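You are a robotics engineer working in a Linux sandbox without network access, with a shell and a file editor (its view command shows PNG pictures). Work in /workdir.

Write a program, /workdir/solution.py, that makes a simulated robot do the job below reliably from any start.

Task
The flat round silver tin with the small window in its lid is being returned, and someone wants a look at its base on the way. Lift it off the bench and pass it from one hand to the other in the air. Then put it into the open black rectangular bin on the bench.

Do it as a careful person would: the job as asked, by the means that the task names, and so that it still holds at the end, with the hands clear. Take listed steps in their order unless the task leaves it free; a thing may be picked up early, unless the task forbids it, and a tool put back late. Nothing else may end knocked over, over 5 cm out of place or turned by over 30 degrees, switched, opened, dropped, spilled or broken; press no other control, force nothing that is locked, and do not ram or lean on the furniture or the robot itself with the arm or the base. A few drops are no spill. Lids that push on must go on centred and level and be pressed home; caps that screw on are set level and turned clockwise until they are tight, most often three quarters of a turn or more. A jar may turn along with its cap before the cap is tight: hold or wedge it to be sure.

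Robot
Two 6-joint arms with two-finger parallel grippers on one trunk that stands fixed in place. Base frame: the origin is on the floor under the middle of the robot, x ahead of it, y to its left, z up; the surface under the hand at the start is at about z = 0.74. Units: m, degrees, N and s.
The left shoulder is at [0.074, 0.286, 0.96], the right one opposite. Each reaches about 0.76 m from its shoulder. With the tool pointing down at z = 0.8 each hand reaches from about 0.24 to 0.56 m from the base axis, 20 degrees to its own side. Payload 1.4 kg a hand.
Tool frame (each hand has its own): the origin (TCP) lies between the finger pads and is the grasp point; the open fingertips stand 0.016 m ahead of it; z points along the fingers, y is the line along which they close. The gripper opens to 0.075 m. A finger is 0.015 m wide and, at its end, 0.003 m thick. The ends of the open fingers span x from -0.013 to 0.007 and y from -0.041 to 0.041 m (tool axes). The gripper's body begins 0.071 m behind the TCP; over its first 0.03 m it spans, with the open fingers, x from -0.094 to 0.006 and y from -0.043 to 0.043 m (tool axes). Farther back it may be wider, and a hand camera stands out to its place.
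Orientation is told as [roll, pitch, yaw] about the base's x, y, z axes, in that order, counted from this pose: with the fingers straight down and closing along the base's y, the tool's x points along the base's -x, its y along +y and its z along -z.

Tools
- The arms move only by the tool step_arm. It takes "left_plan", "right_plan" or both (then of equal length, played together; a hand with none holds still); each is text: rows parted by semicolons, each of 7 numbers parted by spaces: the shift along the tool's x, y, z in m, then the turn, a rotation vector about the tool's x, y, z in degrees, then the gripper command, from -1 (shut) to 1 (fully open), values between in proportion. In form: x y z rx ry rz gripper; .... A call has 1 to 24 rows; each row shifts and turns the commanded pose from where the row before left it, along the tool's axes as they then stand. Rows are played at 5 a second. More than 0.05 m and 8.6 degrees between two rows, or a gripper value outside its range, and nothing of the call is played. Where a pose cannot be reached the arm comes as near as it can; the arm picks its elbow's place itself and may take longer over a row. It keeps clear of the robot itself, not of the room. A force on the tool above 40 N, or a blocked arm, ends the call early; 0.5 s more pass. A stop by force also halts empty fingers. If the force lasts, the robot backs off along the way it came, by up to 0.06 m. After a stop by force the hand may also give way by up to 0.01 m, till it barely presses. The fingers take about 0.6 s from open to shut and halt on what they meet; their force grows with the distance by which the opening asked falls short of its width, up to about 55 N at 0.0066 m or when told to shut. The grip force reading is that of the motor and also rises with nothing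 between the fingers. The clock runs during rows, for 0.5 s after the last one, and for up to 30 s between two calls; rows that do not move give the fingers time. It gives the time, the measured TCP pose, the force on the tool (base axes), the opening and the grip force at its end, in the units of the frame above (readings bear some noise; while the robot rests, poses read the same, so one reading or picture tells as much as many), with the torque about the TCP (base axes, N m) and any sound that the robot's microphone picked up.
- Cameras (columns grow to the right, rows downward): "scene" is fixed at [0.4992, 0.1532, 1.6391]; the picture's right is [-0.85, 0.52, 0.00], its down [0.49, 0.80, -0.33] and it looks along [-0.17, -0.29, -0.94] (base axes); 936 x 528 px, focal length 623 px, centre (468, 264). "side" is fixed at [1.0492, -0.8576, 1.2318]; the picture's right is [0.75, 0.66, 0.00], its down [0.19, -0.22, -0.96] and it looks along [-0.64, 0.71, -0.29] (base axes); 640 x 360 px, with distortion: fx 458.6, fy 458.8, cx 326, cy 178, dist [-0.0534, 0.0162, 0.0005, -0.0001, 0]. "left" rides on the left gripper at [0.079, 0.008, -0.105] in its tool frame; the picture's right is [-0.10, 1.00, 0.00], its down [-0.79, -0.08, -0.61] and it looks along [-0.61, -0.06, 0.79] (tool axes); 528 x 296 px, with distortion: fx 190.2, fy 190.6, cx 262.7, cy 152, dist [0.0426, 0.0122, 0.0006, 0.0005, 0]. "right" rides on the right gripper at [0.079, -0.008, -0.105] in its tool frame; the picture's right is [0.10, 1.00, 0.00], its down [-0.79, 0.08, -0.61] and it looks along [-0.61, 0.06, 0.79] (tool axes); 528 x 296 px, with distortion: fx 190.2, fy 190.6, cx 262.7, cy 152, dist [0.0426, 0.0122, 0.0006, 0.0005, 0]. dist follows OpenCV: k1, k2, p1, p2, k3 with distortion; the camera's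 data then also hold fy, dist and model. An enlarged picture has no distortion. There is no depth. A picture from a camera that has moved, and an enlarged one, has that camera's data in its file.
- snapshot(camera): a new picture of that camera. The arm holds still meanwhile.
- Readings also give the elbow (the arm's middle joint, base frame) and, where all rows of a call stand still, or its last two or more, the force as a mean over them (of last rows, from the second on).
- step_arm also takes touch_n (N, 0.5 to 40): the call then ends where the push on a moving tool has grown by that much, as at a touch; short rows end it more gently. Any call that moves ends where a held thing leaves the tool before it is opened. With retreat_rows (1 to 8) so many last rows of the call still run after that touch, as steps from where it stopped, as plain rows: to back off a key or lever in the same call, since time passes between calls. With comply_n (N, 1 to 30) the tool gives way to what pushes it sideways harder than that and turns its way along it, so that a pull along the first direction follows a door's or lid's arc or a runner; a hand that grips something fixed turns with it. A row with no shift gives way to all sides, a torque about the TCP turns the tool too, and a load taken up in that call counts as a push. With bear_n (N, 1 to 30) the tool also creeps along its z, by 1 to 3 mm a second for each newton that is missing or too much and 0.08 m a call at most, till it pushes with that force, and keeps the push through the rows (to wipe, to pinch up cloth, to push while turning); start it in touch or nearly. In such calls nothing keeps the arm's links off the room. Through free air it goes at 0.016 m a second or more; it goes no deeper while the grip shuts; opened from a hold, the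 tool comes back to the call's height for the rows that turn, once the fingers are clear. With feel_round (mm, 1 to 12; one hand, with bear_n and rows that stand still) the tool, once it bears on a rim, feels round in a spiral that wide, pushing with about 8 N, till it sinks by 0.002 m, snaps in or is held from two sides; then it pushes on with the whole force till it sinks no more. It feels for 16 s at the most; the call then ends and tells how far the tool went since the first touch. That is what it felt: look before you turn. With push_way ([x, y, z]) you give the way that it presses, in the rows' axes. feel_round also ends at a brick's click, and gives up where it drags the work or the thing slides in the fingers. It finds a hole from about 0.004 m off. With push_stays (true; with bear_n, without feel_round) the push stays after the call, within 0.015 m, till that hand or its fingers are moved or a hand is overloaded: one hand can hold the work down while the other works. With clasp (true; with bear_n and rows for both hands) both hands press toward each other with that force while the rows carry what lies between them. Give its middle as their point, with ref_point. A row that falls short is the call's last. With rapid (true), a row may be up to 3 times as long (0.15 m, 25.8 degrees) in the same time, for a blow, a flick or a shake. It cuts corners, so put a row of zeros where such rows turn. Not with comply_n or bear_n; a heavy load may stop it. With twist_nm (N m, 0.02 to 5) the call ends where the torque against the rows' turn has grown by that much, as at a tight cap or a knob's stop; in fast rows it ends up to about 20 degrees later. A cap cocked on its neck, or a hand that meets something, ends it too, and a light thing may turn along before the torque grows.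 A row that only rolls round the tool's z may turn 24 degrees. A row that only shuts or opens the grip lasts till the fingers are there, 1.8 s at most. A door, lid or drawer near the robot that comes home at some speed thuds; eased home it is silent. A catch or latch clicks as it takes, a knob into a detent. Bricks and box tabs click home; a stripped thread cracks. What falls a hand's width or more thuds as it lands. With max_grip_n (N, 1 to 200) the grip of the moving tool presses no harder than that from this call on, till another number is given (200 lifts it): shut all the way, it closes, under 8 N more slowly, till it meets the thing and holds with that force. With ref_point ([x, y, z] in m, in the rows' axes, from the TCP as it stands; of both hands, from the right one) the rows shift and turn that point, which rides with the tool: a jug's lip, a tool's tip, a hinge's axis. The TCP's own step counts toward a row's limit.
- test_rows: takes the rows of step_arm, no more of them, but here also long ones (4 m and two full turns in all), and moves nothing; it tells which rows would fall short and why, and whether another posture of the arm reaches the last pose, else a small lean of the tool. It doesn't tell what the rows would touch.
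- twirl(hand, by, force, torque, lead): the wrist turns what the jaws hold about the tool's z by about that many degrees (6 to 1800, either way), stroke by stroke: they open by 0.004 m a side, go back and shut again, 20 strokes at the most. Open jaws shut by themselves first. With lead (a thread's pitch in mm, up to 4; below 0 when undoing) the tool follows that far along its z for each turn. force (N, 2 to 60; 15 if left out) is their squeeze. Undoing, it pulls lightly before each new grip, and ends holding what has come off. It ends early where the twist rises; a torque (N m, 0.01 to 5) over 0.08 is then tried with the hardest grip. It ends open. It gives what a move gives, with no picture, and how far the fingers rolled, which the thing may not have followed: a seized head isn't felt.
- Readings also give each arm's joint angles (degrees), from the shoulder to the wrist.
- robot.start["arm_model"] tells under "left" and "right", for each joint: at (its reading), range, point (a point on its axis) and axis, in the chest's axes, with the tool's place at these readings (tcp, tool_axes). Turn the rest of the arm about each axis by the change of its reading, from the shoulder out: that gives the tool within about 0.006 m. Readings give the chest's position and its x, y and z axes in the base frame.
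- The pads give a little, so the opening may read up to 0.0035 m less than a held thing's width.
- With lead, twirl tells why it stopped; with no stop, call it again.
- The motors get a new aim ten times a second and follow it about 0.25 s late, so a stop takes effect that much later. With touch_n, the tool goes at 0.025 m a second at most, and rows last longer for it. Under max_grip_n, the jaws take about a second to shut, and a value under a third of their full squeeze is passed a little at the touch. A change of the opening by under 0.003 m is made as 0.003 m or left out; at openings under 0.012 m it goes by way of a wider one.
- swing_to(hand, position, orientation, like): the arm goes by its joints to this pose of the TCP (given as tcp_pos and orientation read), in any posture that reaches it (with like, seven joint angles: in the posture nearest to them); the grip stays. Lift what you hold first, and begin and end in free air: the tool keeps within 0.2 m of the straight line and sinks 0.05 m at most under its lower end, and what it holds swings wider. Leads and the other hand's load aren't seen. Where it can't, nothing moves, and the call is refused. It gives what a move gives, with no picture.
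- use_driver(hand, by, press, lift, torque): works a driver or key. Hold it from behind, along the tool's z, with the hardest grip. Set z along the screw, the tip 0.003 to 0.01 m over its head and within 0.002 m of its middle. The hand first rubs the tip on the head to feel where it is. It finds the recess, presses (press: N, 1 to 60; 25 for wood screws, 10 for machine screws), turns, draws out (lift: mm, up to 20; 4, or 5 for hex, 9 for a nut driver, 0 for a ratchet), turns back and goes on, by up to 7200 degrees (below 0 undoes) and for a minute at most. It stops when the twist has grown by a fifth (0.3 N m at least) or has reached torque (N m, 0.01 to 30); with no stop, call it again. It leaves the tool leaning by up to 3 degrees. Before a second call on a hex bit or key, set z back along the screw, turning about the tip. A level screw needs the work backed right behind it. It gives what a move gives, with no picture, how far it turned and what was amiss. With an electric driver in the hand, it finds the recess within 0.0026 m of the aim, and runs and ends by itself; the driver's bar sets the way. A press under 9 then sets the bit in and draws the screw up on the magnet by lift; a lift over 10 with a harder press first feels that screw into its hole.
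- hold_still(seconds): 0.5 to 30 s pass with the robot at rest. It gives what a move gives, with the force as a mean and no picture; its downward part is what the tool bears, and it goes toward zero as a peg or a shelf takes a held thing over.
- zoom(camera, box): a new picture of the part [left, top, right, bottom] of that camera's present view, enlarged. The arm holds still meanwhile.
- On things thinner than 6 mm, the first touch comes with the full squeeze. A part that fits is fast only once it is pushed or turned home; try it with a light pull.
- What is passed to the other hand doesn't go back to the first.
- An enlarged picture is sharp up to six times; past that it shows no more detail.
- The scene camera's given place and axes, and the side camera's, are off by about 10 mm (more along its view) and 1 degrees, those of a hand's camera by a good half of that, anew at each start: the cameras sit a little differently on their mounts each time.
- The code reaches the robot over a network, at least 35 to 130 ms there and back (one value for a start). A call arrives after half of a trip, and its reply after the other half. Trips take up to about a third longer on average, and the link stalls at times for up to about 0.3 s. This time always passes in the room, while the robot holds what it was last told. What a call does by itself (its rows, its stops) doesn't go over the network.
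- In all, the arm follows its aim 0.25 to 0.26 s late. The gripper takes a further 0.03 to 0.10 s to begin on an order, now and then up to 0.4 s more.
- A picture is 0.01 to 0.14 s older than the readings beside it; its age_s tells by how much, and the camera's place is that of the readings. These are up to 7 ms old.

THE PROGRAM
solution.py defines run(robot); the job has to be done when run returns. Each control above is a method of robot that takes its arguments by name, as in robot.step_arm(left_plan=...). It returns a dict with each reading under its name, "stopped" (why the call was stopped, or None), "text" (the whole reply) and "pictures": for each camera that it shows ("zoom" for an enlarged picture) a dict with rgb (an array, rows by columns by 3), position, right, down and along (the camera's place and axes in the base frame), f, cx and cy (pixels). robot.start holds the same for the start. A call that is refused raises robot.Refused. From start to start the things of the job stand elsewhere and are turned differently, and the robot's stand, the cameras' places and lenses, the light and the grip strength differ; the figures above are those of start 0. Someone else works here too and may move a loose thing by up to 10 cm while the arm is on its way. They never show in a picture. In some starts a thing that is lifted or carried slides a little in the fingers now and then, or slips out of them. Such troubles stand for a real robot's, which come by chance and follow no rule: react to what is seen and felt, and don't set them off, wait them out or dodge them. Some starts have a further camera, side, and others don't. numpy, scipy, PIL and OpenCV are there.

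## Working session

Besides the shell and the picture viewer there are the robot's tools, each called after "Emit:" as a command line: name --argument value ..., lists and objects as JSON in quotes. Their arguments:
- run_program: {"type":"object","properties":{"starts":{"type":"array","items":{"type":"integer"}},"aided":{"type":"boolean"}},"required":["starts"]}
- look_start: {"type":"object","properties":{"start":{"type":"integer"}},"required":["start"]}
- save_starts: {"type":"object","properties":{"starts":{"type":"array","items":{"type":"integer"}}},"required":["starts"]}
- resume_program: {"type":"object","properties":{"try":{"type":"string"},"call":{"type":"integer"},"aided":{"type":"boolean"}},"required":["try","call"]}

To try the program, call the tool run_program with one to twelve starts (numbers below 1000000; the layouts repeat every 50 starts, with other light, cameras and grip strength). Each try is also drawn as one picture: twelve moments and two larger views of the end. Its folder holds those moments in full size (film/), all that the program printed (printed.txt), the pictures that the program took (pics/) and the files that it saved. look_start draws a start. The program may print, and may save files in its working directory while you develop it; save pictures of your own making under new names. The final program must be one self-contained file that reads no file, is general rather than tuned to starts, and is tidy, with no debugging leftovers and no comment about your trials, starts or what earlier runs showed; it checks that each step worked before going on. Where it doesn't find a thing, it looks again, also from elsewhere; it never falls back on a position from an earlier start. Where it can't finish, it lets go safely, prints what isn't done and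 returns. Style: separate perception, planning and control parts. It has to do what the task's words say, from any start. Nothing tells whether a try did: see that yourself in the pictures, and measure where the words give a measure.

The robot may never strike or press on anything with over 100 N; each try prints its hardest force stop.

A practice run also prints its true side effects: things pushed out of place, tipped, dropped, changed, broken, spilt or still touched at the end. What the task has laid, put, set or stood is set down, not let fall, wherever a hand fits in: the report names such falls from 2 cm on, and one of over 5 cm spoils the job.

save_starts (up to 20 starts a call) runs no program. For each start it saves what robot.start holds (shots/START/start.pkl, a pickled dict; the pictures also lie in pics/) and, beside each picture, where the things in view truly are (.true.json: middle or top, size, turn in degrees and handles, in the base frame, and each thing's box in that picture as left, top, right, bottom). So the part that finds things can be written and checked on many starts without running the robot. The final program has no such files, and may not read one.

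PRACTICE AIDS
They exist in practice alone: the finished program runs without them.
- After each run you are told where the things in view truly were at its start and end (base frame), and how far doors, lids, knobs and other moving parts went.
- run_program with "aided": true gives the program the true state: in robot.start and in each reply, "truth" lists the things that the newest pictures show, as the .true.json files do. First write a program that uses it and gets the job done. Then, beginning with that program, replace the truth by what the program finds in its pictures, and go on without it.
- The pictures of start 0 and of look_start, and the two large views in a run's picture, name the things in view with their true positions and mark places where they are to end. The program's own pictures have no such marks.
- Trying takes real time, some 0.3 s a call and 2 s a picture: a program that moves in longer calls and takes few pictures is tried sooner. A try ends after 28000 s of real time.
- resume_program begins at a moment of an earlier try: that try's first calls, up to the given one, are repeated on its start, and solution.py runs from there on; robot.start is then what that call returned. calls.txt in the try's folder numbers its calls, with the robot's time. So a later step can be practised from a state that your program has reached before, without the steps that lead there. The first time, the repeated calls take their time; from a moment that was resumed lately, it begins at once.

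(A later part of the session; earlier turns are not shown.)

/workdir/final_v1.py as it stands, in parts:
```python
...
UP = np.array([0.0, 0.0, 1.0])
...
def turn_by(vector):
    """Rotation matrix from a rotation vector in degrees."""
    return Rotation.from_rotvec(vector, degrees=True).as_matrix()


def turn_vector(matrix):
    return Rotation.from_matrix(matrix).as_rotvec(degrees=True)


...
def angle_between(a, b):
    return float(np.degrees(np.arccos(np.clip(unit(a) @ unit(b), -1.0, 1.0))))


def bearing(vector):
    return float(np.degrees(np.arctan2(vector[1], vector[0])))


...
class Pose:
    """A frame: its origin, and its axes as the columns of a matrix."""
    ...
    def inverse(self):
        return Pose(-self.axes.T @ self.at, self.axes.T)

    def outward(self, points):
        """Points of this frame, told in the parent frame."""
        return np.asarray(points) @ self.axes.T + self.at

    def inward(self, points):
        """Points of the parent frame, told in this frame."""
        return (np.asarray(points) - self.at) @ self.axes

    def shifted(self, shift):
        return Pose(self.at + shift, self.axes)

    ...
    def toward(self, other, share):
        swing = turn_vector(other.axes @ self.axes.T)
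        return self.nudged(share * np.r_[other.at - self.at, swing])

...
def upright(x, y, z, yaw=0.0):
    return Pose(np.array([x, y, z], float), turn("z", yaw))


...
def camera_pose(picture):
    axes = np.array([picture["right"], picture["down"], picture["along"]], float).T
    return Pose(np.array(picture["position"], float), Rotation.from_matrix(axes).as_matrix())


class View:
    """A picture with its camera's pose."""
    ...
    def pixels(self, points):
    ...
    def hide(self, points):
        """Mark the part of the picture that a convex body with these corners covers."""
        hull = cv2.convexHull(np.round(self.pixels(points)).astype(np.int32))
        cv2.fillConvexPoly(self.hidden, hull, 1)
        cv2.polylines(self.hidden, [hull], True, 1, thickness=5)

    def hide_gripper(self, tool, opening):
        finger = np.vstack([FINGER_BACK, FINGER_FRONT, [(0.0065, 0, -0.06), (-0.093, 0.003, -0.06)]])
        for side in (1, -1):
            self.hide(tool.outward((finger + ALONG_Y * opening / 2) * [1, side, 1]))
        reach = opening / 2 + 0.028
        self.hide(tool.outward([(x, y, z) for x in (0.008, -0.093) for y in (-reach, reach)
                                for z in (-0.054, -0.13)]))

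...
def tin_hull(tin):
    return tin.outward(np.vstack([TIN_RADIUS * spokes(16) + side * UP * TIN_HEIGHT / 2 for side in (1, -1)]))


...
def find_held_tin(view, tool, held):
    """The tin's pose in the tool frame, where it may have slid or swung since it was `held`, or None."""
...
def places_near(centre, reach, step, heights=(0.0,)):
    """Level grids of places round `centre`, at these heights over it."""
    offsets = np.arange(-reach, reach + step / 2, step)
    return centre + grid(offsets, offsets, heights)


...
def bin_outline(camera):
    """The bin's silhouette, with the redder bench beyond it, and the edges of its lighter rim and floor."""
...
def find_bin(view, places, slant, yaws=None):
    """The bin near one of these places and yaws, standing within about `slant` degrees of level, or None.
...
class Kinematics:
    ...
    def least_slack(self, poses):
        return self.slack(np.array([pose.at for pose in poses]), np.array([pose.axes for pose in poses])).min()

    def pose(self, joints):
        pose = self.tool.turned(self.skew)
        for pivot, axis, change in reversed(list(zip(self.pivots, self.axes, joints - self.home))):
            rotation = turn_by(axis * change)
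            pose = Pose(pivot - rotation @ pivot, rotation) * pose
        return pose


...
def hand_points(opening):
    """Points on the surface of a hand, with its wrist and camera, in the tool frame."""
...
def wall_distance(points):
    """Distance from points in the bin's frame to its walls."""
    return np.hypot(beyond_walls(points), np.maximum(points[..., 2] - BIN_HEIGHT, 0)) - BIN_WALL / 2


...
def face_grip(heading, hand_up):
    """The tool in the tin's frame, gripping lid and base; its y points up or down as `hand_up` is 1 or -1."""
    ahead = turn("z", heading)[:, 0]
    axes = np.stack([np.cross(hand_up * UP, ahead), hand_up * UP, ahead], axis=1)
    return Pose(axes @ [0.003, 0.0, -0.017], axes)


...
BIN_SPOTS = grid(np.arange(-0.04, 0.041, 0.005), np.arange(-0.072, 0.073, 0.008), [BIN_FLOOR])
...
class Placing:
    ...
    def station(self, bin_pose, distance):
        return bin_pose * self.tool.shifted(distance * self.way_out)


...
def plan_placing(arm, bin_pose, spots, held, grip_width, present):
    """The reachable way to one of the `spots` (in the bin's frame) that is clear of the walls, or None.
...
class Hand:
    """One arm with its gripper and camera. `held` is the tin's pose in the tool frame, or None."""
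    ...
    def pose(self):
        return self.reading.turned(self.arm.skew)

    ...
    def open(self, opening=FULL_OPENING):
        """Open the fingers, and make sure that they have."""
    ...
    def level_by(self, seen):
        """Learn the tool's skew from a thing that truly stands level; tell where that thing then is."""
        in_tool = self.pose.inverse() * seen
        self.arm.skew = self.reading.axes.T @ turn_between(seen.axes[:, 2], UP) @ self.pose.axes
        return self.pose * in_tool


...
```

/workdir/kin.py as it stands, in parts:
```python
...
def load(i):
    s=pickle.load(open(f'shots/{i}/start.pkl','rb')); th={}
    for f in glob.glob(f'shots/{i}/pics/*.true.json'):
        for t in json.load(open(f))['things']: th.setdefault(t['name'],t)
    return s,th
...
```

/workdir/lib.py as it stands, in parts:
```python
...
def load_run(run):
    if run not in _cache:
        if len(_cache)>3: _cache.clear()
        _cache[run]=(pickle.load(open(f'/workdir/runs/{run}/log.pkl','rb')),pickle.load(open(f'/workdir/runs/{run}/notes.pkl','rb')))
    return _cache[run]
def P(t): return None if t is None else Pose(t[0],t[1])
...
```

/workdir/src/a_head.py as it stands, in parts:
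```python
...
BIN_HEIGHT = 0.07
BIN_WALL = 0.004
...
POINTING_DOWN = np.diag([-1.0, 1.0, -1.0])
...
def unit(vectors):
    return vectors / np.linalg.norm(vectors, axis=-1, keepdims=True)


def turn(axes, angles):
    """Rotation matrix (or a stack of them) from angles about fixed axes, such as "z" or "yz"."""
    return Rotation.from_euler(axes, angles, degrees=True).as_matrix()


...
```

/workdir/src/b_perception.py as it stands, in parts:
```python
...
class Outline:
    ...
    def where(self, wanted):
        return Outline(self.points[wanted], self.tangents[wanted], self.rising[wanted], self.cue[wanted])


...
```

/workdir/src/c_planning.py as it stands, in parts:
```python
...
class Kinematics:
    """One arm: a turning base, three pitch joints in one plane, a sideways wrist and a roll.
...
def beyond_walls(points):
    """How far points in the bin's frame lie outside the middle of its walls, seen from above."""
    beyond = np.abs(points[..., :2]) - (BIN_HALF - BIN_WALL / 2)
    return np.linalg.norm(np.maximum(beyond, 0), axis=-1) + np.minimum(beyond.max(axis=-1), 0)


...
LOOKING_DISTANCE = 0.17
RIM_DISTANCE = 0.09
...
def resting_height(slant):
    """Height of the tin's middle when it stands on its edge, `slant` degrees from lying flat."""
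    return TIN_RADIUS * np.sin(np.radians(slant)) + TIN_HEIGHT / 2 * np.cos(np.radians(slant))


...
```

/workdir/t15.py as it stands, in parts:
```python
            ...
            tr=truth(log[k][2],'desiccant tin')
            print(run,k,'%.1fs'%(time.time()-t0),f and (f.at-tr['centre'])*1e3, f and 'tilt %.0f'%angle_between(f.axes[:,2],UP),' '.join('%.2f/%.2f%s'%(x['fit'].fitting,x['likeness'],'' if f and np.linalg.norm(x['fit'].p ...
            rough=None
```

```bash
cd /workdir && sed -n 260,507p src/b_perception.py; cat binset.py
```

```text
    out, top = spokes(16), UP * TIN_HEIGHT / 2
    probes = np.vstack([0.025 * out, 0.041 * out, 0.012 * out[::2], 0.005 * out[::4]]) + top
    tones, in_sight = view.tones_at(places[:, None] + probes @ axes.T)
    face, around, middle = np.split(tones[..., 0], [16, 32], axis=1)
    face_seen, around_seen, middle_seen = np.split(in_sight, [16, 32], axis=1)
    level = mean_where(face, face_seen)[:, None]
    stands_out = mean_where(np.tanh((face - around) / 0.25), face_seen & around_seen)
    uneven = mean_where(np.minimum(np.abs(face - level), 0.25), face_seen)
    colour = np.abs(mean_where(tones[:, :16, 1], face_seen)) + np.abs(mean_where(tones[:, :16, 2], face_seen))
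    window = np.tanh(mean_where(level - middle, middle_seen) / 0.25)
    score = (0.6 * stands_out + 0.4 * window if with_window else stands_out) - 1.5 * uneven - 0.3 * colour
    return score * ((face_seen & around_seen).mean(axis=1) > 0.4)


def fit_tin(view, rough, outline_from, spread, reach):
    """Fit the tin's place and tilt; its turn about its own axis stays as in `rough`."""
    return fit_outline(view, lambda change: rough * upright(0, 0, 0).nudged(np.r_[change, 0.0]),
                       outline_from, spread, reach)


def find_tin(view, places, slant, with_window):
    """The tin lying within about `slant` degrees of level near one of these places, or None."""
    places = places[view.tones_at(places)[1]]
    if len(places) == 0:
        return None
    found = []
    for index in best_apart(tin_likeness(view, places, np.eye(3), with_window), places, 0.02, 6):
        fit = fit_tin(view, upright(*places[index]), lambda _: face_outline(with_window),
                      np.array([0.02] * 3 + [slant] * 2), 0.007 * view.pixels_per_metre(places[index]))
        likeness = tin_likeness(view, fit.pose.at[None], fit.pose.axes, with_window)[0]
        note("tin?", fit=fit, likeness=likeness, window=with_window)
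        if fit.fitting > 0.72 and fit.in_sight > 0.5 and likeness + fit.fitting > (1.25 if with_window else 1.4):
            found.append((likeness + fit.fitting, fit.pose))
    return best_of(found)


def body_outline(camera):
    """All edges of the tin that a camera at this place in its frame can see."""
    out = spokes(48)
    along = np.cross(UP, out)
    facing = out @ camera > TIN_RADIUS
    parts = []
    for side in (1, -1):
        face = side * UP * TIN_HEIGHT / 2
        slope = side * unit(camera - face)[2]
        seen = facing | (slope > 0.05)
        parts.append(Outline.of(TIN_RADIUS * out[seen] + face, along[seen]))
        if side == 1 and slope > 0.15:
            parts.append(Outline.of(WINDOW_RADIUS * out[::2] + face, along[::2], out[::2], BRIGHTNESS))
        graze = np.degrees(np.arccos(min(TIN_RADIUS / np.linalg.norm(camera[:2]), 1)))
        flank = TIN_RADIUS * turn("z", bearing(camera) + side * graze)[:, 0]
        parts.append(Outline.of_line(flank - 0.9 * face, flank + 0.9 * face, 7))
    return Outline.joined(parts)


def gripped_outline(camera, held):
    """The outline of a tin that is `held` by its rim, with the near finger in place of what that covers."""
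    side = np.sign(held.outward(camera)[1])
    body, finger = body_outline(camera), finger_outline(2 * TIN_RADIUS, side)
    finger = finger.where(finger.points[:, 2] > -0.02)
    return Outline.joined([body.where(side * held.outward(body.points)[:, 1] < 0.85 * TIN_RADIUS),
                           Outline.of(held.inward(finger.points), finger.tangents @ held.axes)])


def body_likeness(view, pose, outline_from, shifts):
    """How well edges follow the tin's outline round a smooth, colourless wall, for each shift of `pose`."""
    camera = pose.inward(view.pose.at)
    outline = outline_from(camera)
    _, along, across = edge_directions(view, pose, outline)
    pixels = view.pixels(pose.outward(outline.points) + shifts[:, None])
    steps = [np.linalg.norm(view.tones(pixels + 1.5 * way)[0] - view.tones(pixels - 1.5 * way)[0], axis=2)
             for way in (across, along)]
    edges = mean_where((steps[0] - steps[1]) / (steps[0] + steps[1] + 0.15), view.read(pixels)[1])
    wall = TIN_RADIUS * turn("z", bearing(camera) + np.arange(-50, 51, 12.5)[:, None])[..., 0]
    upper, lower = (view.tones_at(pose.outward(wall + side * UP * 0.007) + shifts[:, None])[0] for side in (1, -1))
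    colour = np.linalg.norm((upper + lower)[..., 1:] / 2, axis=2).mean(axis=1)
    return edges - 0.5 * colour - 0.5 * np.linalg.norm(upper - lower, axis=2).mean(axis=1)


def find_body(view, expected, outline_from, shifts, fit_from):
    """The tin near one of these shifts of the `expected` pose, the nearer the likelier, or None."""
    def scores(pose, shifts):
        off = np.linalg.norm(pose.at + shifts - expected.at, axis=1) / reach
        return body_likeness(view, pose, outline_from, shifts) - 0.25 * off ** 2 / (off ** 2 + 0.15)

    reach = np.abs(shifts).max()
    found = []
    for shift in [np.zeros(3), *shifts[best_apart(scores(expected, shifts) + 1, shifts, 0.006, 5)]]:
        fit = fit_from(expected.shifted(shift))
        score = fit.fitting + scores(fit.pose, np.zeros((1, 3)))[0]
        note("body?", score=score, fit=fit)
        if score > 0.65 and fit.in_sight > 0.4:
            found.append((score, fit.pose))
    return best_of(found)


def find_offered_tin(view, expected, held, reach):
    """The tin that the other hand has `held` by its rim, within about `reach` of where it is expected, or None."""
    def outline_from(camera):
        return gripped_outline(camera, held)

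    sideways = np.arange(-reach, reach + 1e-6, 1.5 / view.pixels_per_metre(expected.at))
    shifts = grid(sideways, sideways, np.linspace(-reach, reach, 7))
    spread = np.array([0.006] * 3 + [HAND_CAMERA_SLANT] * 2)
    return find_body(view, expected, outline_from, shifts @ turn_between(UP, unit(expected.at - view.pose.at)).T,
                     lambda rough: fit_tin(view, rough, outline_from, spread, 5.0))


def find_held_tin(view, tool, held):
    """The tin's pose in the tool frame, where it may have slid or swung since it was `held`, or None."""
    def fit_from(rough):
        def place(change):
            return tool * (tool.inverse() * rough).nudged(np.array([change[0], 0, change[1], 0, change[2], 0]))

        return fit_outline(view, place, body_outline, np.array([0.004, 0.004, 8.0]), 8.0)

    slides = np.linspace(-0.018, 0.018, 37)
    seen = find_body(view, tool * held, body_outline, grid(slides, [0.0], slides[::2]) @ tool.axes.T, fit_from)
    note("held", held=seen and tool.inverse() * seen, was=held, tin=seen)
    return seen and tool.inverse() * seen


def places_near(centre, reach, step, heights=(0.0,)):
    """Level grids of places round `centre`, at these heights over it."""
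    offsets = np.arange(-reach, reach + step / 2, step)
    return centre + grid(offsets, offsets, heights)


def bench_places(step, height):
    """A grid at this height over the part of the bench that the arms can get at."""
    return grid(np.arange(0.2, 0.83, step), np.arange(-0.55, 0.55, step), [BENCH_Z + height])


def on_bench(view, point, height):
    """Where the camera's ray through `point` comes down to this height over the bench."""
    ray = point - view.pose.at
    return view.pose.at + ray * (BENCH_Z + height - view.pose.at[2]) / ray[2]


def find_clutter(view, tin):
    """Places round the tin where the picture shows something of another colour than wood or grey."""
    places = places_near(tin.at, 0.1, 0.004)
    view.hide(tin_hull(tin))
    tones, in_sight = view.tones_at(places)
    colours = tones[:, 1:]
    wood = np.median(colours[in_sight], axis=0)
    share = np.clip(colours @ wood / (wood @ wood), -0.3, 1.6)
    strange = in_sight & (np.linalg.norm(colours - share[:, None] * wood, axis=1) > 0.4)
    side = round(len(places) ** 0.5)
    solid = cv2.morphologyEx(strange.reshape(side, side).astype(np.uint8), cv2.MORPH_OPEN, np.ones((2, 2)))
    return places[solid.ravel() > 0]


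# ---- The bin: its frame lies on the bench under its middle ----------------------------

BIN_CORNERS = np.c_[np.array([(1, -1), (1, 1), (-1, 1), (-1, -1)]) * BIN_HALF, np.zeros(4)]
BIN_SIDES = [(BIN_CORNERS[index], BIN_CORNERS[(index + 1) % 4], outward)
             for index, outward in enumerate(spokes(4))]


def floor_outline(camera):
    """The edges between the bin's floor and its darker walls that can be seen through its mouth."""
    corners = BIN_CORNERS - np.sign(BIN_CORNERS) * BIN_WALL + UP * BIN_FLOOR
    edges = Outline.joined([Outline.of_line(corners[index], corners[(index + 1) % 4], 16, -outward, BRIGHTNESS)
                            for index, outward in enumerate(spokes(4))])
    at_rim = edges.points + (camera - edges.points) * (BIN_HEIGHT - BIN_FLOOR) / (camera[2] - BIN_FLOOR)
    return edges.where((np.abs(at_rim[:, :2]) < BIN_HALF - BIN_WALL - 0.004).all(axis=1))


def bin_outline(camera):
    """The bin's silhouette, with the redder bench beyond it, and the edges of its lighter rim and floor."""
    rim = UP * BIN_HEIGHT
    facing = [(camera - start) @ outward > 0 for start, _, outward in BIN_SIDES]
    parts = [floor_outline(camera)]
    for index, (start, end, outward) in enumerate(BIN_SIDES):
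        trim = 0.008 * unit(end - start)
        first, last = start + trim, end - trim
        count = round(np.linalg.norm(end - start) / 0.008)
        foot = 0 if facing[index] else rim
        parts.append(Outline.of_line(first + foot, last + foot, count, outward, WOOD_TONE))
        if facing[index]:
            parts.append(Outline.of_line(first + rim, last + rim, count // 2, -outward, BRIGHTNESS))
        else:
            inner = rim - BIN_WALL * outward
            parts.append(Outline.of_line(first + inner, last + inner, count // 2, outward, BRIGHTNESS))
        if facing[index] != facing[index - 1]:
            corner = start - 0.001 * np.sign(start)
            beyond = np.sign(start)
            parts.append(Outline.of_line(corner + 0.1 * rim, corner + 0.9 * rim, 7, beyond, WOOD_TONE))
    return Outline.joined(parts)


def fit_bin(view, rough, slant):
    """The bin near a rough pose, within about `slant` degrees of level and about as far below the camera."""
    camera = view.pose.at

    def place(change):
        pose = rough.nudged(change * [1, 1, 0, 1, 1, 1])
        scale = (camera[2] - rough.at[2] - change[2]) / pose.inward(camera)[2]
        return Pose(camera + scale * (pose.at - camera), pose.axes)

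    return fit_outline(view, place, bin_outline, np.array([0.015, 0.015, 0.012, slant, slant, 4.0]),
                       0.03 * view.pixels_per_metre(rough.at))


def bin_likeness(view, places, axes):
    """How much the picture looks like a colourless box on redder or brighter ground at each place."""
    contrast, seen, inner_tones = [], [], []
    for start, end, outward in BIN_SIDES:
        side = np.linspace(start, end, 11)[1::2]
        facing = (view.pose.at - places - axes @ start) @ (axes @ outward) > 0
        inner, inner_seen = view.tones_at(places[:, None] + (side - 0.011 * outward + UP * BIN_HEIGHT) @ axes.T)
        outer, outer_seen = view.tones_at(places[:, None] + (side + 0.011 * outward) @ axes.T
                                          + ~facing[:, None, None] * BIN_HEIGHT * axes[:, 2])
        step = outer - inner
        contrast.append(np.tanh((step[..., 1] + 0.4 * np.maximum(step[..., 0], 0)) / 0.2))
        seen.append(inner_seen & outer_seen)
        inner_tones.append(inner)
    contrast, seen, inner_tones = (np.concatenate(part, axis=1) for part in (contrast, seen, inner_tones))
    redness = inner_tones[..., 1]
    uneven = mean_where(np.abs(redness - mean_where(redness, seen)[:, None]), seen)
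    return (mean_where(contrast, seen) - 2 * uneven) * np.minimum(seen.mean(axis=1) / 0.7, 1)


def find_bin(view, places, slant, yaws=None):
    """The bin near one of these places and yaws, standing within about `slant` degrees of level, or None.

    Of fits that are about as good, the one nearest to the middle of the places is taken.
    """
    tones, in_sight = view.tones_at(places[:, None] + UP * BIN_HEIGHT + 0.04 * spokes(8))
    redness = tones[..., 1]
    plain = mean_where(np.abs(redness - mean_where(redness, in_sight)[:, None]), in_sight) < 0.08
    likely = places[plain & in_sight.any(axis=1) & (mean_where(redness, in_sight) < 0.25)]
    if len(likely) == 0:
        return None
    middle, extent = places.mean(axis=0), np.linalg.norm(np.ptp(places, axis=0)) / 2
    yaws = np.arange(0, 180, 7.5) if yaws is None else yaws
    scores = np.array([bin_likeness(view, likely, turn("z", yaw)) for yaw in yaws])
    found = []
    for index in best_apart(scores.max(axis=0), likely, 0.018, 10):
        fit = fit_bin(view, upright(*likely[index], yaws[scores[:, index].argmax()]), slant)
        likeness = bin_likeness(view, fit.pose.at[None], fit.pose.axes)[0]
        note("bin?", fit=fit, likeness=likeness)
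        if fit.fitting > 0.55 and fit.in_sight > 0.35 and likeness > 0.35:
            aside = np.linalg.norm((fit.pose.at - middle)[:2]) / extent
            above = (view.pose.at[2] - middle[2] - fit.pose.inward(view.pose.at)[2]) / 0.03
            found.append((likeness + fit.fitting - 0.3 * aside ** 2 - 0.2 * above ** 2, fit.pose))
    return best_of(found)
import lib
from lib import *
import os
np.set_printoptions(precision=0)
def get(*pref):
    cases=[]
    for run in sorted(os.listdir('runs')):
        if not run.startswith(pref): continue
        log,notes=load_run(run)
        ks=sorted({k for k,w,v in notes if w=='bin?' and log[k][1]['camera'] in('left','right')})
        for k in ks:
            v,tool,h,pic=hand_view(run,k,skew=False)
            if h['held'] is None: continue
            hf=[x for kk,w,x in notes if kk==k and w=='held'][0]
            held=P(hf['held']); v.hide(tin_hull(tool*held))
            tb,tt=truth(log[k][2],'returns bin'),truth(log[k][2],'desiccant tin')
            if not(tb and tt): continue
            cases.append((run,k,v,tool*held,tb,tt))
    return cases
N=[]
lib.note=lambda w,**k: N.append((w,k))
def evaluate(name,cases,wl=1):
    rng=np.random.default_rng(0); E=[];F=[];L=[];T=[];t0=time.time(); W=[]
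    for run,k,v,tin,tb,tt in cases:
        o,dy=rng.uniform(-.02,.02,3)*[1,1,.5],rng.uniform(-3,3)
        b=np.array(tb['centre'])*[1,1,0]+[0,0,.74]; N.clear()
        lib.find_bin(v,places_near(b+o,0.05,0.01,[-.015,0,.015]),5.0,tb['yaw']+dy+np.arange(-8,9,4))
        err=lambda x:(x['fit'].pose.inward(tin.at)-upright(*b,tb['yaw']).inward(tt['centre']))*1e3
        x=max((x for _,x in N),key=lambda x:x['fit'].fitting+wl*x['likeness'])
        E.append(err(x)); F.append(x['fit'].fitting); L.append(x['likeness']); T.append(angle_between(tin.axes[:,2],x['fit'].pose.axes[:,2])-tt['tilt'])
        W.append(max([y['fit'].fitting+wl*y['likeness'] for _,y in N if np.linalg.norm(err(y))>20]+[0])-F[-1]-wl*L[-1])
    E=np.array(E); n=np.linalg.norm(E,axis=1)
    print(name,'mean',E.mean(0),'std',np.round(E.std(0),1).tolist(),'med %.1f'%np.median(n),np.sort(n)[-5:],'tilt %.1f/%.1f'%(np.mean(T),np.std(T)),'fit',np.sort(F)[:3]*100,'lik',np.sort(L)[:3]*100,'margin',np.sort(W)[-4:]*100,[cases[i][0][-2:]+':%d'%cases[i][1] for i in np.argsort(-n)[:3]],'%.2fs'%((time.time()-t0)/len(E)),flush=True)
```

```bash
cd /workdir && cat lib.py | head -60 && cat > t48.py <<'E'
import json, glob, numpy as np, cv2
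from PIL import Image
import final_v1 as S
np.set_printoptions(precision=1, suppress=True, linewidth=200)
d='runs/022_start348/pics/'
def pic(n):
    p=json.load(open(d+n+'.json')); p['rgb']=np.array(Image.open(d+n+'.png').convert('RGB')); return p
import pickle
log=pickle.load(open('runs/023_start348/log.pkl','rb'))
start=log[0][2]
class R: pass
R.start=start
h=S.Hand(R,'left')
true=S.upright(.526,.124,.74,87)
b=true
held=S.Pose(np.array([-.0015,0,.019]), S.face_grip(195,-1).axes.T)
notes=pickle.load(open('runs/023_start348/notes.pkl','rb'))
hh=[v for k,w,v in notes if w=='held'][-1]['held']; held=S.Pose(*hh)
ims=[]
for n in ('058_left','062_left','065_left','075_left','079_left','081_left'):
    p=pic(n)
    h.reading=S.camera_pose(p)*h.told_mount.inverse(); h.opening=.0246
    v=S.View(p,h.pose*h.mount); v.hide_gripper(h.pose,h.opening)
    held=S.find_held_tin(v,h.pose,held) or held
    v.hide(S.tin_hull(h.pose*held))
    seen=S.find_bin(v,S.places_near(b.at,.05,.01),5.0,S.bearing(b.axes[:,0])+np.arange(-8,9,4))
    im=p['rgb'].copy()
    if seen:
        px=v.pixels(seen.outward(S.bin_outline(seen.inward(v.pose.at)).points))
        for q in px: cv2.circle(im,tuple(np.round(q).astype(int)),1,(0,255,0),-1)
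        s=h.level_by(seen)
        b=s if n[:3] in('058','075') else b.toward(s,.45)
        print(n,'tool',h.pose.at*1e3,'seen',s.at*1e3,'%.1f'%S.bearing(s.axes[:,0]),'blend',b.at*1e3,'skew',S.turn_vector(h.arm.skew),'held',held.at*1e3,'tin',(h.pose*held).at*1e3)
    ims.append(im)
Image.fromarray(np.vstack([np.hstack(ims[:3]),np.hstack(ims[3:])])).save('viz/h348.png')
E
python3 t48.py
```

```text
import glob,pickle,sys,time
exec(''.join(open(f).read() for f in sorted(glob.glob('/workdir/src/[a-d]_*.py'))))
def note(*a,**k): pass
from kin import load,ori2R
np.set_printoptions(precision=1,suppress=True,linewidth=200)
_cache={}
def load_run(run):
    if run not in _cache:
        if len(_cache)>3: _cache.clear()
        _cache[run]=(pickle.load(open(f'/workdir/runs/{run}/log.pkl','rb')),pickle.load(open(f'/workdir/runs/{run}/notes.pkl','rb')))
    return _cache[run]
def P(t): return None if t is None else Pose(t[0],t[1])
def truth(reply,name):
    for x in reply.get('truth') or []:
        if x['name']==name: return x
def hand_view(run,n,skew=True):
    log,notes=load_run(run)
    h=[v['hand'] for k,w,v in notes if k==n and w=='look'][0]
    tool=P(h['reading']).turned(h['skew'] if skew else np.eye(3)); pic=list(log[n][2]['pictures'].values())[0]
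    v=View(pic,tool*P(h['mount'])); v.hide_gripper(tool,h['opening'])
    return v,tool,h,pic
def draw(pic,view,items,scale=1,box=None):
    im=cv2.resize(pic['rgb'][...,::-1],None,fx=scale,fy=scale,interpolation=cv2.INTER_CUBIC).copy()
    for pts,col in items:
        for u in view.pixels(pts): cv2.circle(im,(int((u[0]+.5)*scale),int((u[1]+.5)*scale)),1,col,-1)
    if box is not None:
        c,r=box; im=cv2.getRectSubPix(im,(int(2*r*scale),int(2*r*scale)),(float(c[0]*scale),float(c[1]*scale)))
    return im
def sheet(ims,cols,out='/workdir/viz/m.png'):
    while len(ims)%cols: ims.append(np.zeros_like(ims[0]))
    cv2.imwrite(out,np.vstack([np.hstack(ims[i:i+cols]) for i in range(0,len(ims),cols)]))
def label(im,t): cv2.putText(im,str(t),(4,14),0,0.45,(0,255,255),1); return im
058_left tool [484.4 148.5 957.2] seen [525.7 137.5 738.8] 88.6 blend [525.7 137.5 738.8] skew [-4.1 -3.9  2.2] held [-0.9  0.  19.5] tin [486.7 139.9 939.8]
062_left tool [498.2 120.1 891.6] seen [535.3 130.2 725.7] 89.0 blend [530.  134.2 732.9] skew [ 3.9 -2.  -0.1] held [-0.8  0.  24.1] tin [519.2 120.6 879.7]
065_left tool [524.  115.7 860.7] seen [535.  129.6 726.2] 89.2 blend [532.2 132.2 729.9] skew [ 4.3 -1.9 -0.2] held [-0.7  0.  23.5] tin [543.7 116.6 847.8]
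075_left tool [517.6 122.1 964.6] seen [546.9 127.6 731.2] 88.2 blend [546.9 127.6 731.2] skew [ 2.6 -1.6 -0.4] held [-0.6  0.  23.8] tin [528.8 120.5 943.7]
079_left tool [550.7 110.2 915.2] seen [553.4 128.1 731. ] 88.8 blend [549.8 127.8 731.1] skew [ 4.2 -1.2 -0.6] held [-0.6  0.  23.9] tin [563.1 110.3 894.8]
081_left tool [559.2 113.3 878.7] seen [555.3 128.2 732.6] 88.9 blend [552.3 128.  731.8] skew [ 4.6 -1.6 -0.3] held [-0.7  0.  24.1] tin [571.9 113.8 858.2]
```

View /workdir/viz/h348.png

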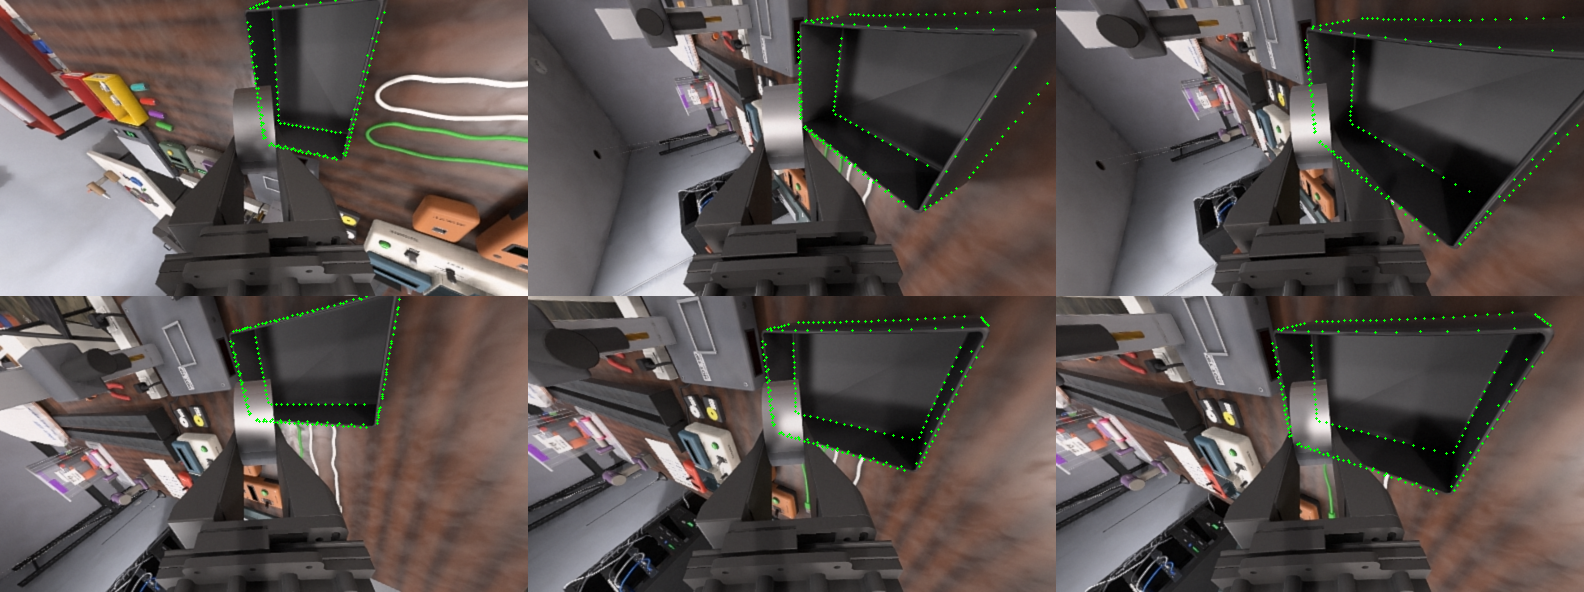

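```bash
cd /workdir && cat >> t48.py <<'E'

from final_v1 import *
def report(bin_pose, held, pl, w=.0246):
    body=np.vstack([hand_points(pl.opening), tin_hull(held)])
    rooms=[]
    for dist in (0,.015,.03,.05,.09):
        pts=pl.tool.shifted(dist*pl.way_out).outward(body)
        wd=wall_distance(pts); i=wd.argmin(); rooms.append((round(wd[i]*1e3,1), (body[i]*1e3).round().tolist()))
    t=bin_pose*pl.tool
    print('tool',t.at*1e3,'in bin',pl.tool.at*1e3,'tilt %.0f'%angle_between(t.axes[:,2],-UP),'slant %.0f'%angle_between((t*held).axes[:,2],UP),'slack',[round(h.arm.least_slack([pl.station(bin_pose,x)])*1e3) for x in (0,.09,.17)],rooms)
p=pic('058_left'); h.reading=S.camera_pose(p)*h.told_mount.inverse(); h.arm.skew=turn_by([-4.1,-3.9,2.2])
b=upright(.5257,.1375,.7388,88.6); held=Pose(np.array([-.0009,0,.0195]),held.axes)
pl=plan_placing(h.arm,b,BIN_SPOTS,held,.0246,h.pose); report(b,held,pl)
for dx in (-.004,-.002,.002,.004):
    bb=b.shifted([dx,0,0]); pl=plan_placing(h.arm,bb,BIN_SPOTS,held,.0246,h.pose); report(bb,held,pl)
E
python3 t48.py | tail -5
```

```text
tool [555.6 120.5 794.5] in bin [-16.3 -30.3  55.7] tilt 30 slant 60 slack [29, 26, 24] [(np.float64(5.1), [-82.0, 55.0, -54.0]), (np.float64(17.9), [32.0, 12.0, 24.0]), (np.float64(17.7), [32.0, 12.0, 24.0]), (np.float64(18.7), [32.0, 12.0, 24.0]), (np.float64(39.9), [19.0, 13.0, 46.0])]
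tool [464.  118.6 794.5] in bin [-20.3  57.2  55.7] tilt 30 slant 60 slack [72, 57, 16] [(np.float64(7.0), [32.0, 12.0, 24.0]), (np.float64(6.9), [32.0, 12.0, 24.0]), (np.float64(6.8), [32.0, 12.0, 24.0]), (np.float64(9.1), [32.0, 12.0, 24.0]), (np.float64(32.2), [19.0, 13.0, 46.0])]
tool [555.4 120.2 783.2] in bin [-16.5 -32.1  44.4] tilt 55 slant 35 slack [42, 38, 34] [(np.float64(2.8), [-82.0, 27.0, -54.0]), (np.float64(3.1), [-82.0, 27.0, -54.0]), (np.float64(2.9), [-93.0, 55.0, -63.0]), (np.float64(4.6), [-93.0, 55.0, -54.0]), (np.float64(30.9), [28.0, 12.0, 36.0])]
tool [557.6 120.5 794.5] in bin [-16.3 -30.3  55.7] tilt 30 slant 60 slack [29, 26, 24] [(np.float64(5.2), [-82.0, 55.0, -54.0]), (np.float64(17.8), [32.0, 12.0, 24.0]), (np.float64(17.7), [32.0, 12.0, 24.0]), (np.float64(18.7), [32.0, 12.0, 24.0]), (np.float64(39.9), [19.0, 13.0, 46.0])]
tool [559.6 120.5 794.5] in bin [-16.3 -30.3  55.7] tilt 30 slant 60 slack [29, 26, 24] [(np.float64(5.3), [-82.0, 55.0, -54.0]), (np.float64(17.8), [32.0, 12.0, 24.0]), (np.float64(17.7), [32.0, 12.0, 24.0]), (np.float64(18.7), [32.0, 12.0, 24.0]), (np.float64(39.9), [19.0, 13.0, 46.0])]
```

```bash
cd /workdir && cat > t49.py <<'E'
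from lib import *
import os,re
def signed(points):
    inside=-beyond_walls(points)-BIN_WALL/2; above=points[...,2]-BIN_HEIGHT
    return np.where((inside>0)&(above>0),np.hypot(inside,above),np.maximum(inside,above))
cases=[]
for run in sorted(os.listdir('runs')):
    if not os.path.exists(f'runs/{run}/notes.pkl') or int(run[:3])<13: continue
    try: log,notes=load_run(run)
    except Exception as e: continue
    last=None; b=None; hand=None
    for k,w,v in notes:
        if w=='follow bin' and 'seen' not in v: b=v['bin']; hand=v['hand']; fresh=True
        if w=='placing' and b is not None and fresh:
            fresh=False
            cases.append(dict(run=run,bin=b,hand=hand,tool=v['tool'],held=v['held'],start={x:y for x,y in log[0][2].items() if x not in('pictures','truth')}))
pickle.dump(cases,open('placecases.pkl','wb'))
rows=[]
for c in cases:
    b,t,held=P(c['bin']),P(c['tool']),P(c['held']); tb=b.inverse()*t
    wo=unit(UP-tb.axes[:,2]); out=[]
    for op in (c['hand']['opening'],c['hand']['opening']+.03):
        body=np.vstack([hand_points(op),tin_hull(held)])
        out.append(min(signed(tb.shifted(d*wo).outward(body)).min() for d in (0,.015,.03,.05))*1e3)
    rows.append((c['run'],c['hand']['side'][0],round(bearing(b.axes[:,0]))%180,round(angle_between(t.axes[:,2],-UP)),round(out[0]),round(out[1])))
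print(len(rows))
for r in sorted(rows,key=lambda r:r[-1]): print(*r,end=' | ')
E
python3 t49.py
```

```text
19
016_start25 r 9 55 -14 -18 | 016_start25 r 9 55 -10 -13 | 016_start25 r 9 50 -6 -13 | 016_start47 r 120 55 2 2 | 023_start348 l 89 55 2 2 | 017_start107 l 85 35 5 6 | 017_start143 l 74 55 6 6 | 017_start136 l 4 40 9 7 | 016_start9 r 87 30 9 9 | 017_start113 l 75 50 7 9 | 017_start126 l 91 30 9 9 | 023_start329 l 107 30 9 9 | 017_start101 l 112 30 11 11 | 017_start100 l 168 45 13 12 | 017_start103 l 14 45 14 12 | 017_start139 l 178 50 12 12 | 017_start122 l 23 45 11 13 | 017_start147 l 119 30 14 13 | 017_start132 l 167 35 16 16 | 
```

```bash
cd /workdir && cat > t50.py <<'E'
from lib import *
def signed(points):
    inside=-beyond_walls(points)-BIN_WALL/2; above=points[...,2]-BIN_HEIGHT
    return np.where((inside>0)&(above>0),np.hypot(inside,above),np.maximum(inside,above))
cases=pickle.load(open('placecases.pkl','rb'))
def table(c,extra=.03):
    h=c['hand']; arm=Kinematics(c['start'],h['side']); arm.skew=h['skew']
    b,held=P(c['bin']),P(c['held']); body=np.vstack([hand_points(h['opening']+extra),tin_hull(held)])
    radial=bearing(b.at-arm.base); print(c['run'],h['side'],'bin',b.at*1e3,round(bearing(b.axes[:,0])),'radial %.0f'%radial,'extra',extra)
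    print('tilt',*['%7d'%s for s in range(-90,91,10)])
    for tilt in range(25,56,5):
        row=[]
        for swing in range(-90,91,10):
            best=None
            for roll in (-90,90):
                W=turn('z',radial+swing)@turn('y',-tilt)@POINTING_DOWN@turn('z',roll)
                slant=angle_between(W@held.axes[:,2],UP)
                if slant>70: continue
                axes=b.axes.T@W; wo=unit(UP-axes[:,2]); ats=BIN_SPOTS+resting_height(slant)*UP-axes@held.at
                slack=np.min([arm.slack(b.outward(ats+d*wo),np.broadcast_to(W,(len(ats),3,3))) for d in (0,RIM_DISTANCE,LOOKING_DISTANCE)],axis=0)
                ats,slack=ats[slack>.002],slack[slack>.002]
                if not len(ats): continue
                pts=np.vstack([body@axes.T+d*wo for d in (0,.015,.03,.05)])
                room=signed(ats[:,None]+pts[pts[:,2]+ats[0,2]<.1]).min(1); i=(room+1e-3*slack).argmax(); best=(room[i],slack[i])
            row.append('   -   ' if best is None else '%3d/%-3d'%(best[0]*1e3,best[1]*1e3))
        print('%4d'%tilt,*row)
for n in ('023_start348','016_start25','017_start143'):
    c=[c for c in cases if c['run']==n][0]; table(c)
table([c for c in cases if c['run']=='023_start348'][0],.016)
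E
python3 t50.py
```

```text
023_start348 left bin [528.3 138.1 741.8] 89 radial -19 extra 0.03
tilt     -90     -80     -70     -60     -50     -40     -30     -20     -10       0      10      20      30      40      50      60      70      80      90
  25    -       -      4/2     8/34    6/65    4/91    3/110   3/125   4/115   6/89   11/57   11/28    3/2      -       -       -       -       -       -   
  30    -       -      6/8     3/51    2/80    0/111  -1/132   0/143   0/115   3/89    3/61    4/21    1/2      -       -       -       -       -       -   
  35    -       -      3/13   -3/62   -4/102  -4/130  -4/156  -4/143  -4/117  -4/90   -3/53    3/21   -4/4      -       -       -       -       -       -   
  40    -       -      0/18   -5/76  -10/121 -12/146 -12/163 -12/145 -12/118  -8/83   -3/54    2/23  -12/10     -       -       -       -       -       -   
  45    -       -     -1/24   -7/84  -15/119 -19/131 -21/150 -21/136 -16/109 -10/82   -3/54    2/25   -8/2      -       -       -       -       -       -   
  50    -       -     -6/21  -11/89  -19/104 -25/117 -25/138 -25/132 -20/106 -11/82   -3/55    2/26   -7/3      -       -       -       -       -       -   
  55    -       -     -8/18  -16/83  -22/89  -25/103 -28/126 -26/126 -22/103 -13/81   -4/57    2/29    5/2      -       -       -       -       -       -   
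016_start25 right bin [537.6 196.6 741.7] 9 radial 46 extra 0.03
tilt     -90     -80     -70     -60     -50     -40     -30     -20     -10       0      10      20      30      40      50      60      70      80      90
  25    -       -       -       -       -       -    -10/5    -5/3    -8/3   -10/9   -10/2      -       -       -       -       -       -       -       -   
  30    -       -       -       -       -       -     -2/6    -2/13   -2/10   -2/5    -2/2    -8/4      -       -       -       -       -       -       -   
  35    -       -       -       -       -       -     -1/5    -3/6    -3/19   -3/18   -3/7    -6/5    -9/3      -       -       -       -       -       -   
  40    -       -       -       -       -       -     -6/10   -6/24   -6/25   -6/19   -6/13   -6/6    -6/3   -20/3      -       -       -       -       -   
  45    -       -       -       -       -       -     -1/2    -4/4     0/2    -5/6    -5/4    -7/6    -9/2   -16/4      -       -       -       -       -   
  50    -       -       -       -       -       -     -6/10   -6/24   -3/13    1/4     1/2    -1/3    -5/3   -11/5      -       -       -       -       -   
  55    -       -       -       -       -       -     -8/17   -8/23   -4/20   -3/12    3/6     3/2     0/2    -6/4   -38/3      -       -       -       -   
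017_start143 left bin [499.6  47.2 748.9] 74 radial -30 extra 0.03
tilt     -90     -80     -70     -60     -50     -40     -30     -20     -10       0      10      20      30      40      50      60      70      80      90
  25    -       -     -2/2     6/25    6/53    3/70    2/86    2/99    5/108   9/86    9/58   11/20    1/3      -       -       -       -       -       -   
  30    -       -      3/3     2/45    2/68    0/90    1/109   1/125   2/114   2/89    2/52    6/20    0/2      -       -       -       -       -       -   
  35    -       -      1/10   -3/57   -5/92   -5/110  -5/133  -5/143  -5/118  -5/83    1/52    6/20   -5/5      -       -       -       -       -       -   
  40    -       -      0/15   -7/72  -11/106 -14/137 -14/164 -14/145 -10/110  -7/83    1/52    6/19  -14/8      -       -       -       -       -       -   
  45    -       -     -2/23   -9/81  -16/121 -17/142 -19/160 -16/135 -13/108  -7/82    0/53    6/21  -14/3      -       -       -       -       -       -   
  50    -       -     -7/26  -12/88  -18/114 -23/128 -24/149 -21/132 -13/106  -8/80    0/54    5/24   -9/2      -       -       -       -       -       -   
  55    -       -     -9/23  -17/92  -23/99  -23/114 -24/137 -23/127 -16/103  -8/80   -1/55    5/27    0/2      -       -       -       -       -       -   
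023_start348 left bin [528.3 138.1 741.8] 89 radial -19 extra 0.016
tilt     -90     -80     -70     -60     -50     -40     -30     -20     -10       0      10      20      30      40      50      60      70      80      90
  25    -       -      5/2    14/28    9/65    7/91    6/110   6/125   6/119   9/89   12/59   14/26    5/2      -       -       -       -       -       -   
  30    -       -      6/8     7/46    6/80    4/104   2/132   1/143   3/117   5/88    7/59    7/21    0/6      -       -       -       -       -       -   
  35    -       -      7/6     1/62    0/102   0/130   0/156   0/143   0/117   0/90    0/63    3/22    0/3      -       -       -       -       -       -   
  40    -       -      3/16   -1/71   -6/116  -8/146  -8/163  -8/143  -8/117  -8/91   -3/54    2/23   -8/7      -       -       -       -       -       -   
  45    -       -      0/15   -6/84  -10/119 -14/131 -16/150 -16/143 -14/109  -8/82   -3/54    2/25   -9/2      -       -       -       -       -       -   
  50    -       -     -3/21   -9/89  -14/104 -20/117 -20/138 -20/132 -18/106  -9/82   -3/55    2/26   -4/3      -       -       -       -       -       -   
  55    -       -     -7/18  -13/83  -19/89  -22/103 -25/126 -23/126 -19/103 -13/81   -4/57    2/29    5/2      -       -       -       -       -       -   
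```

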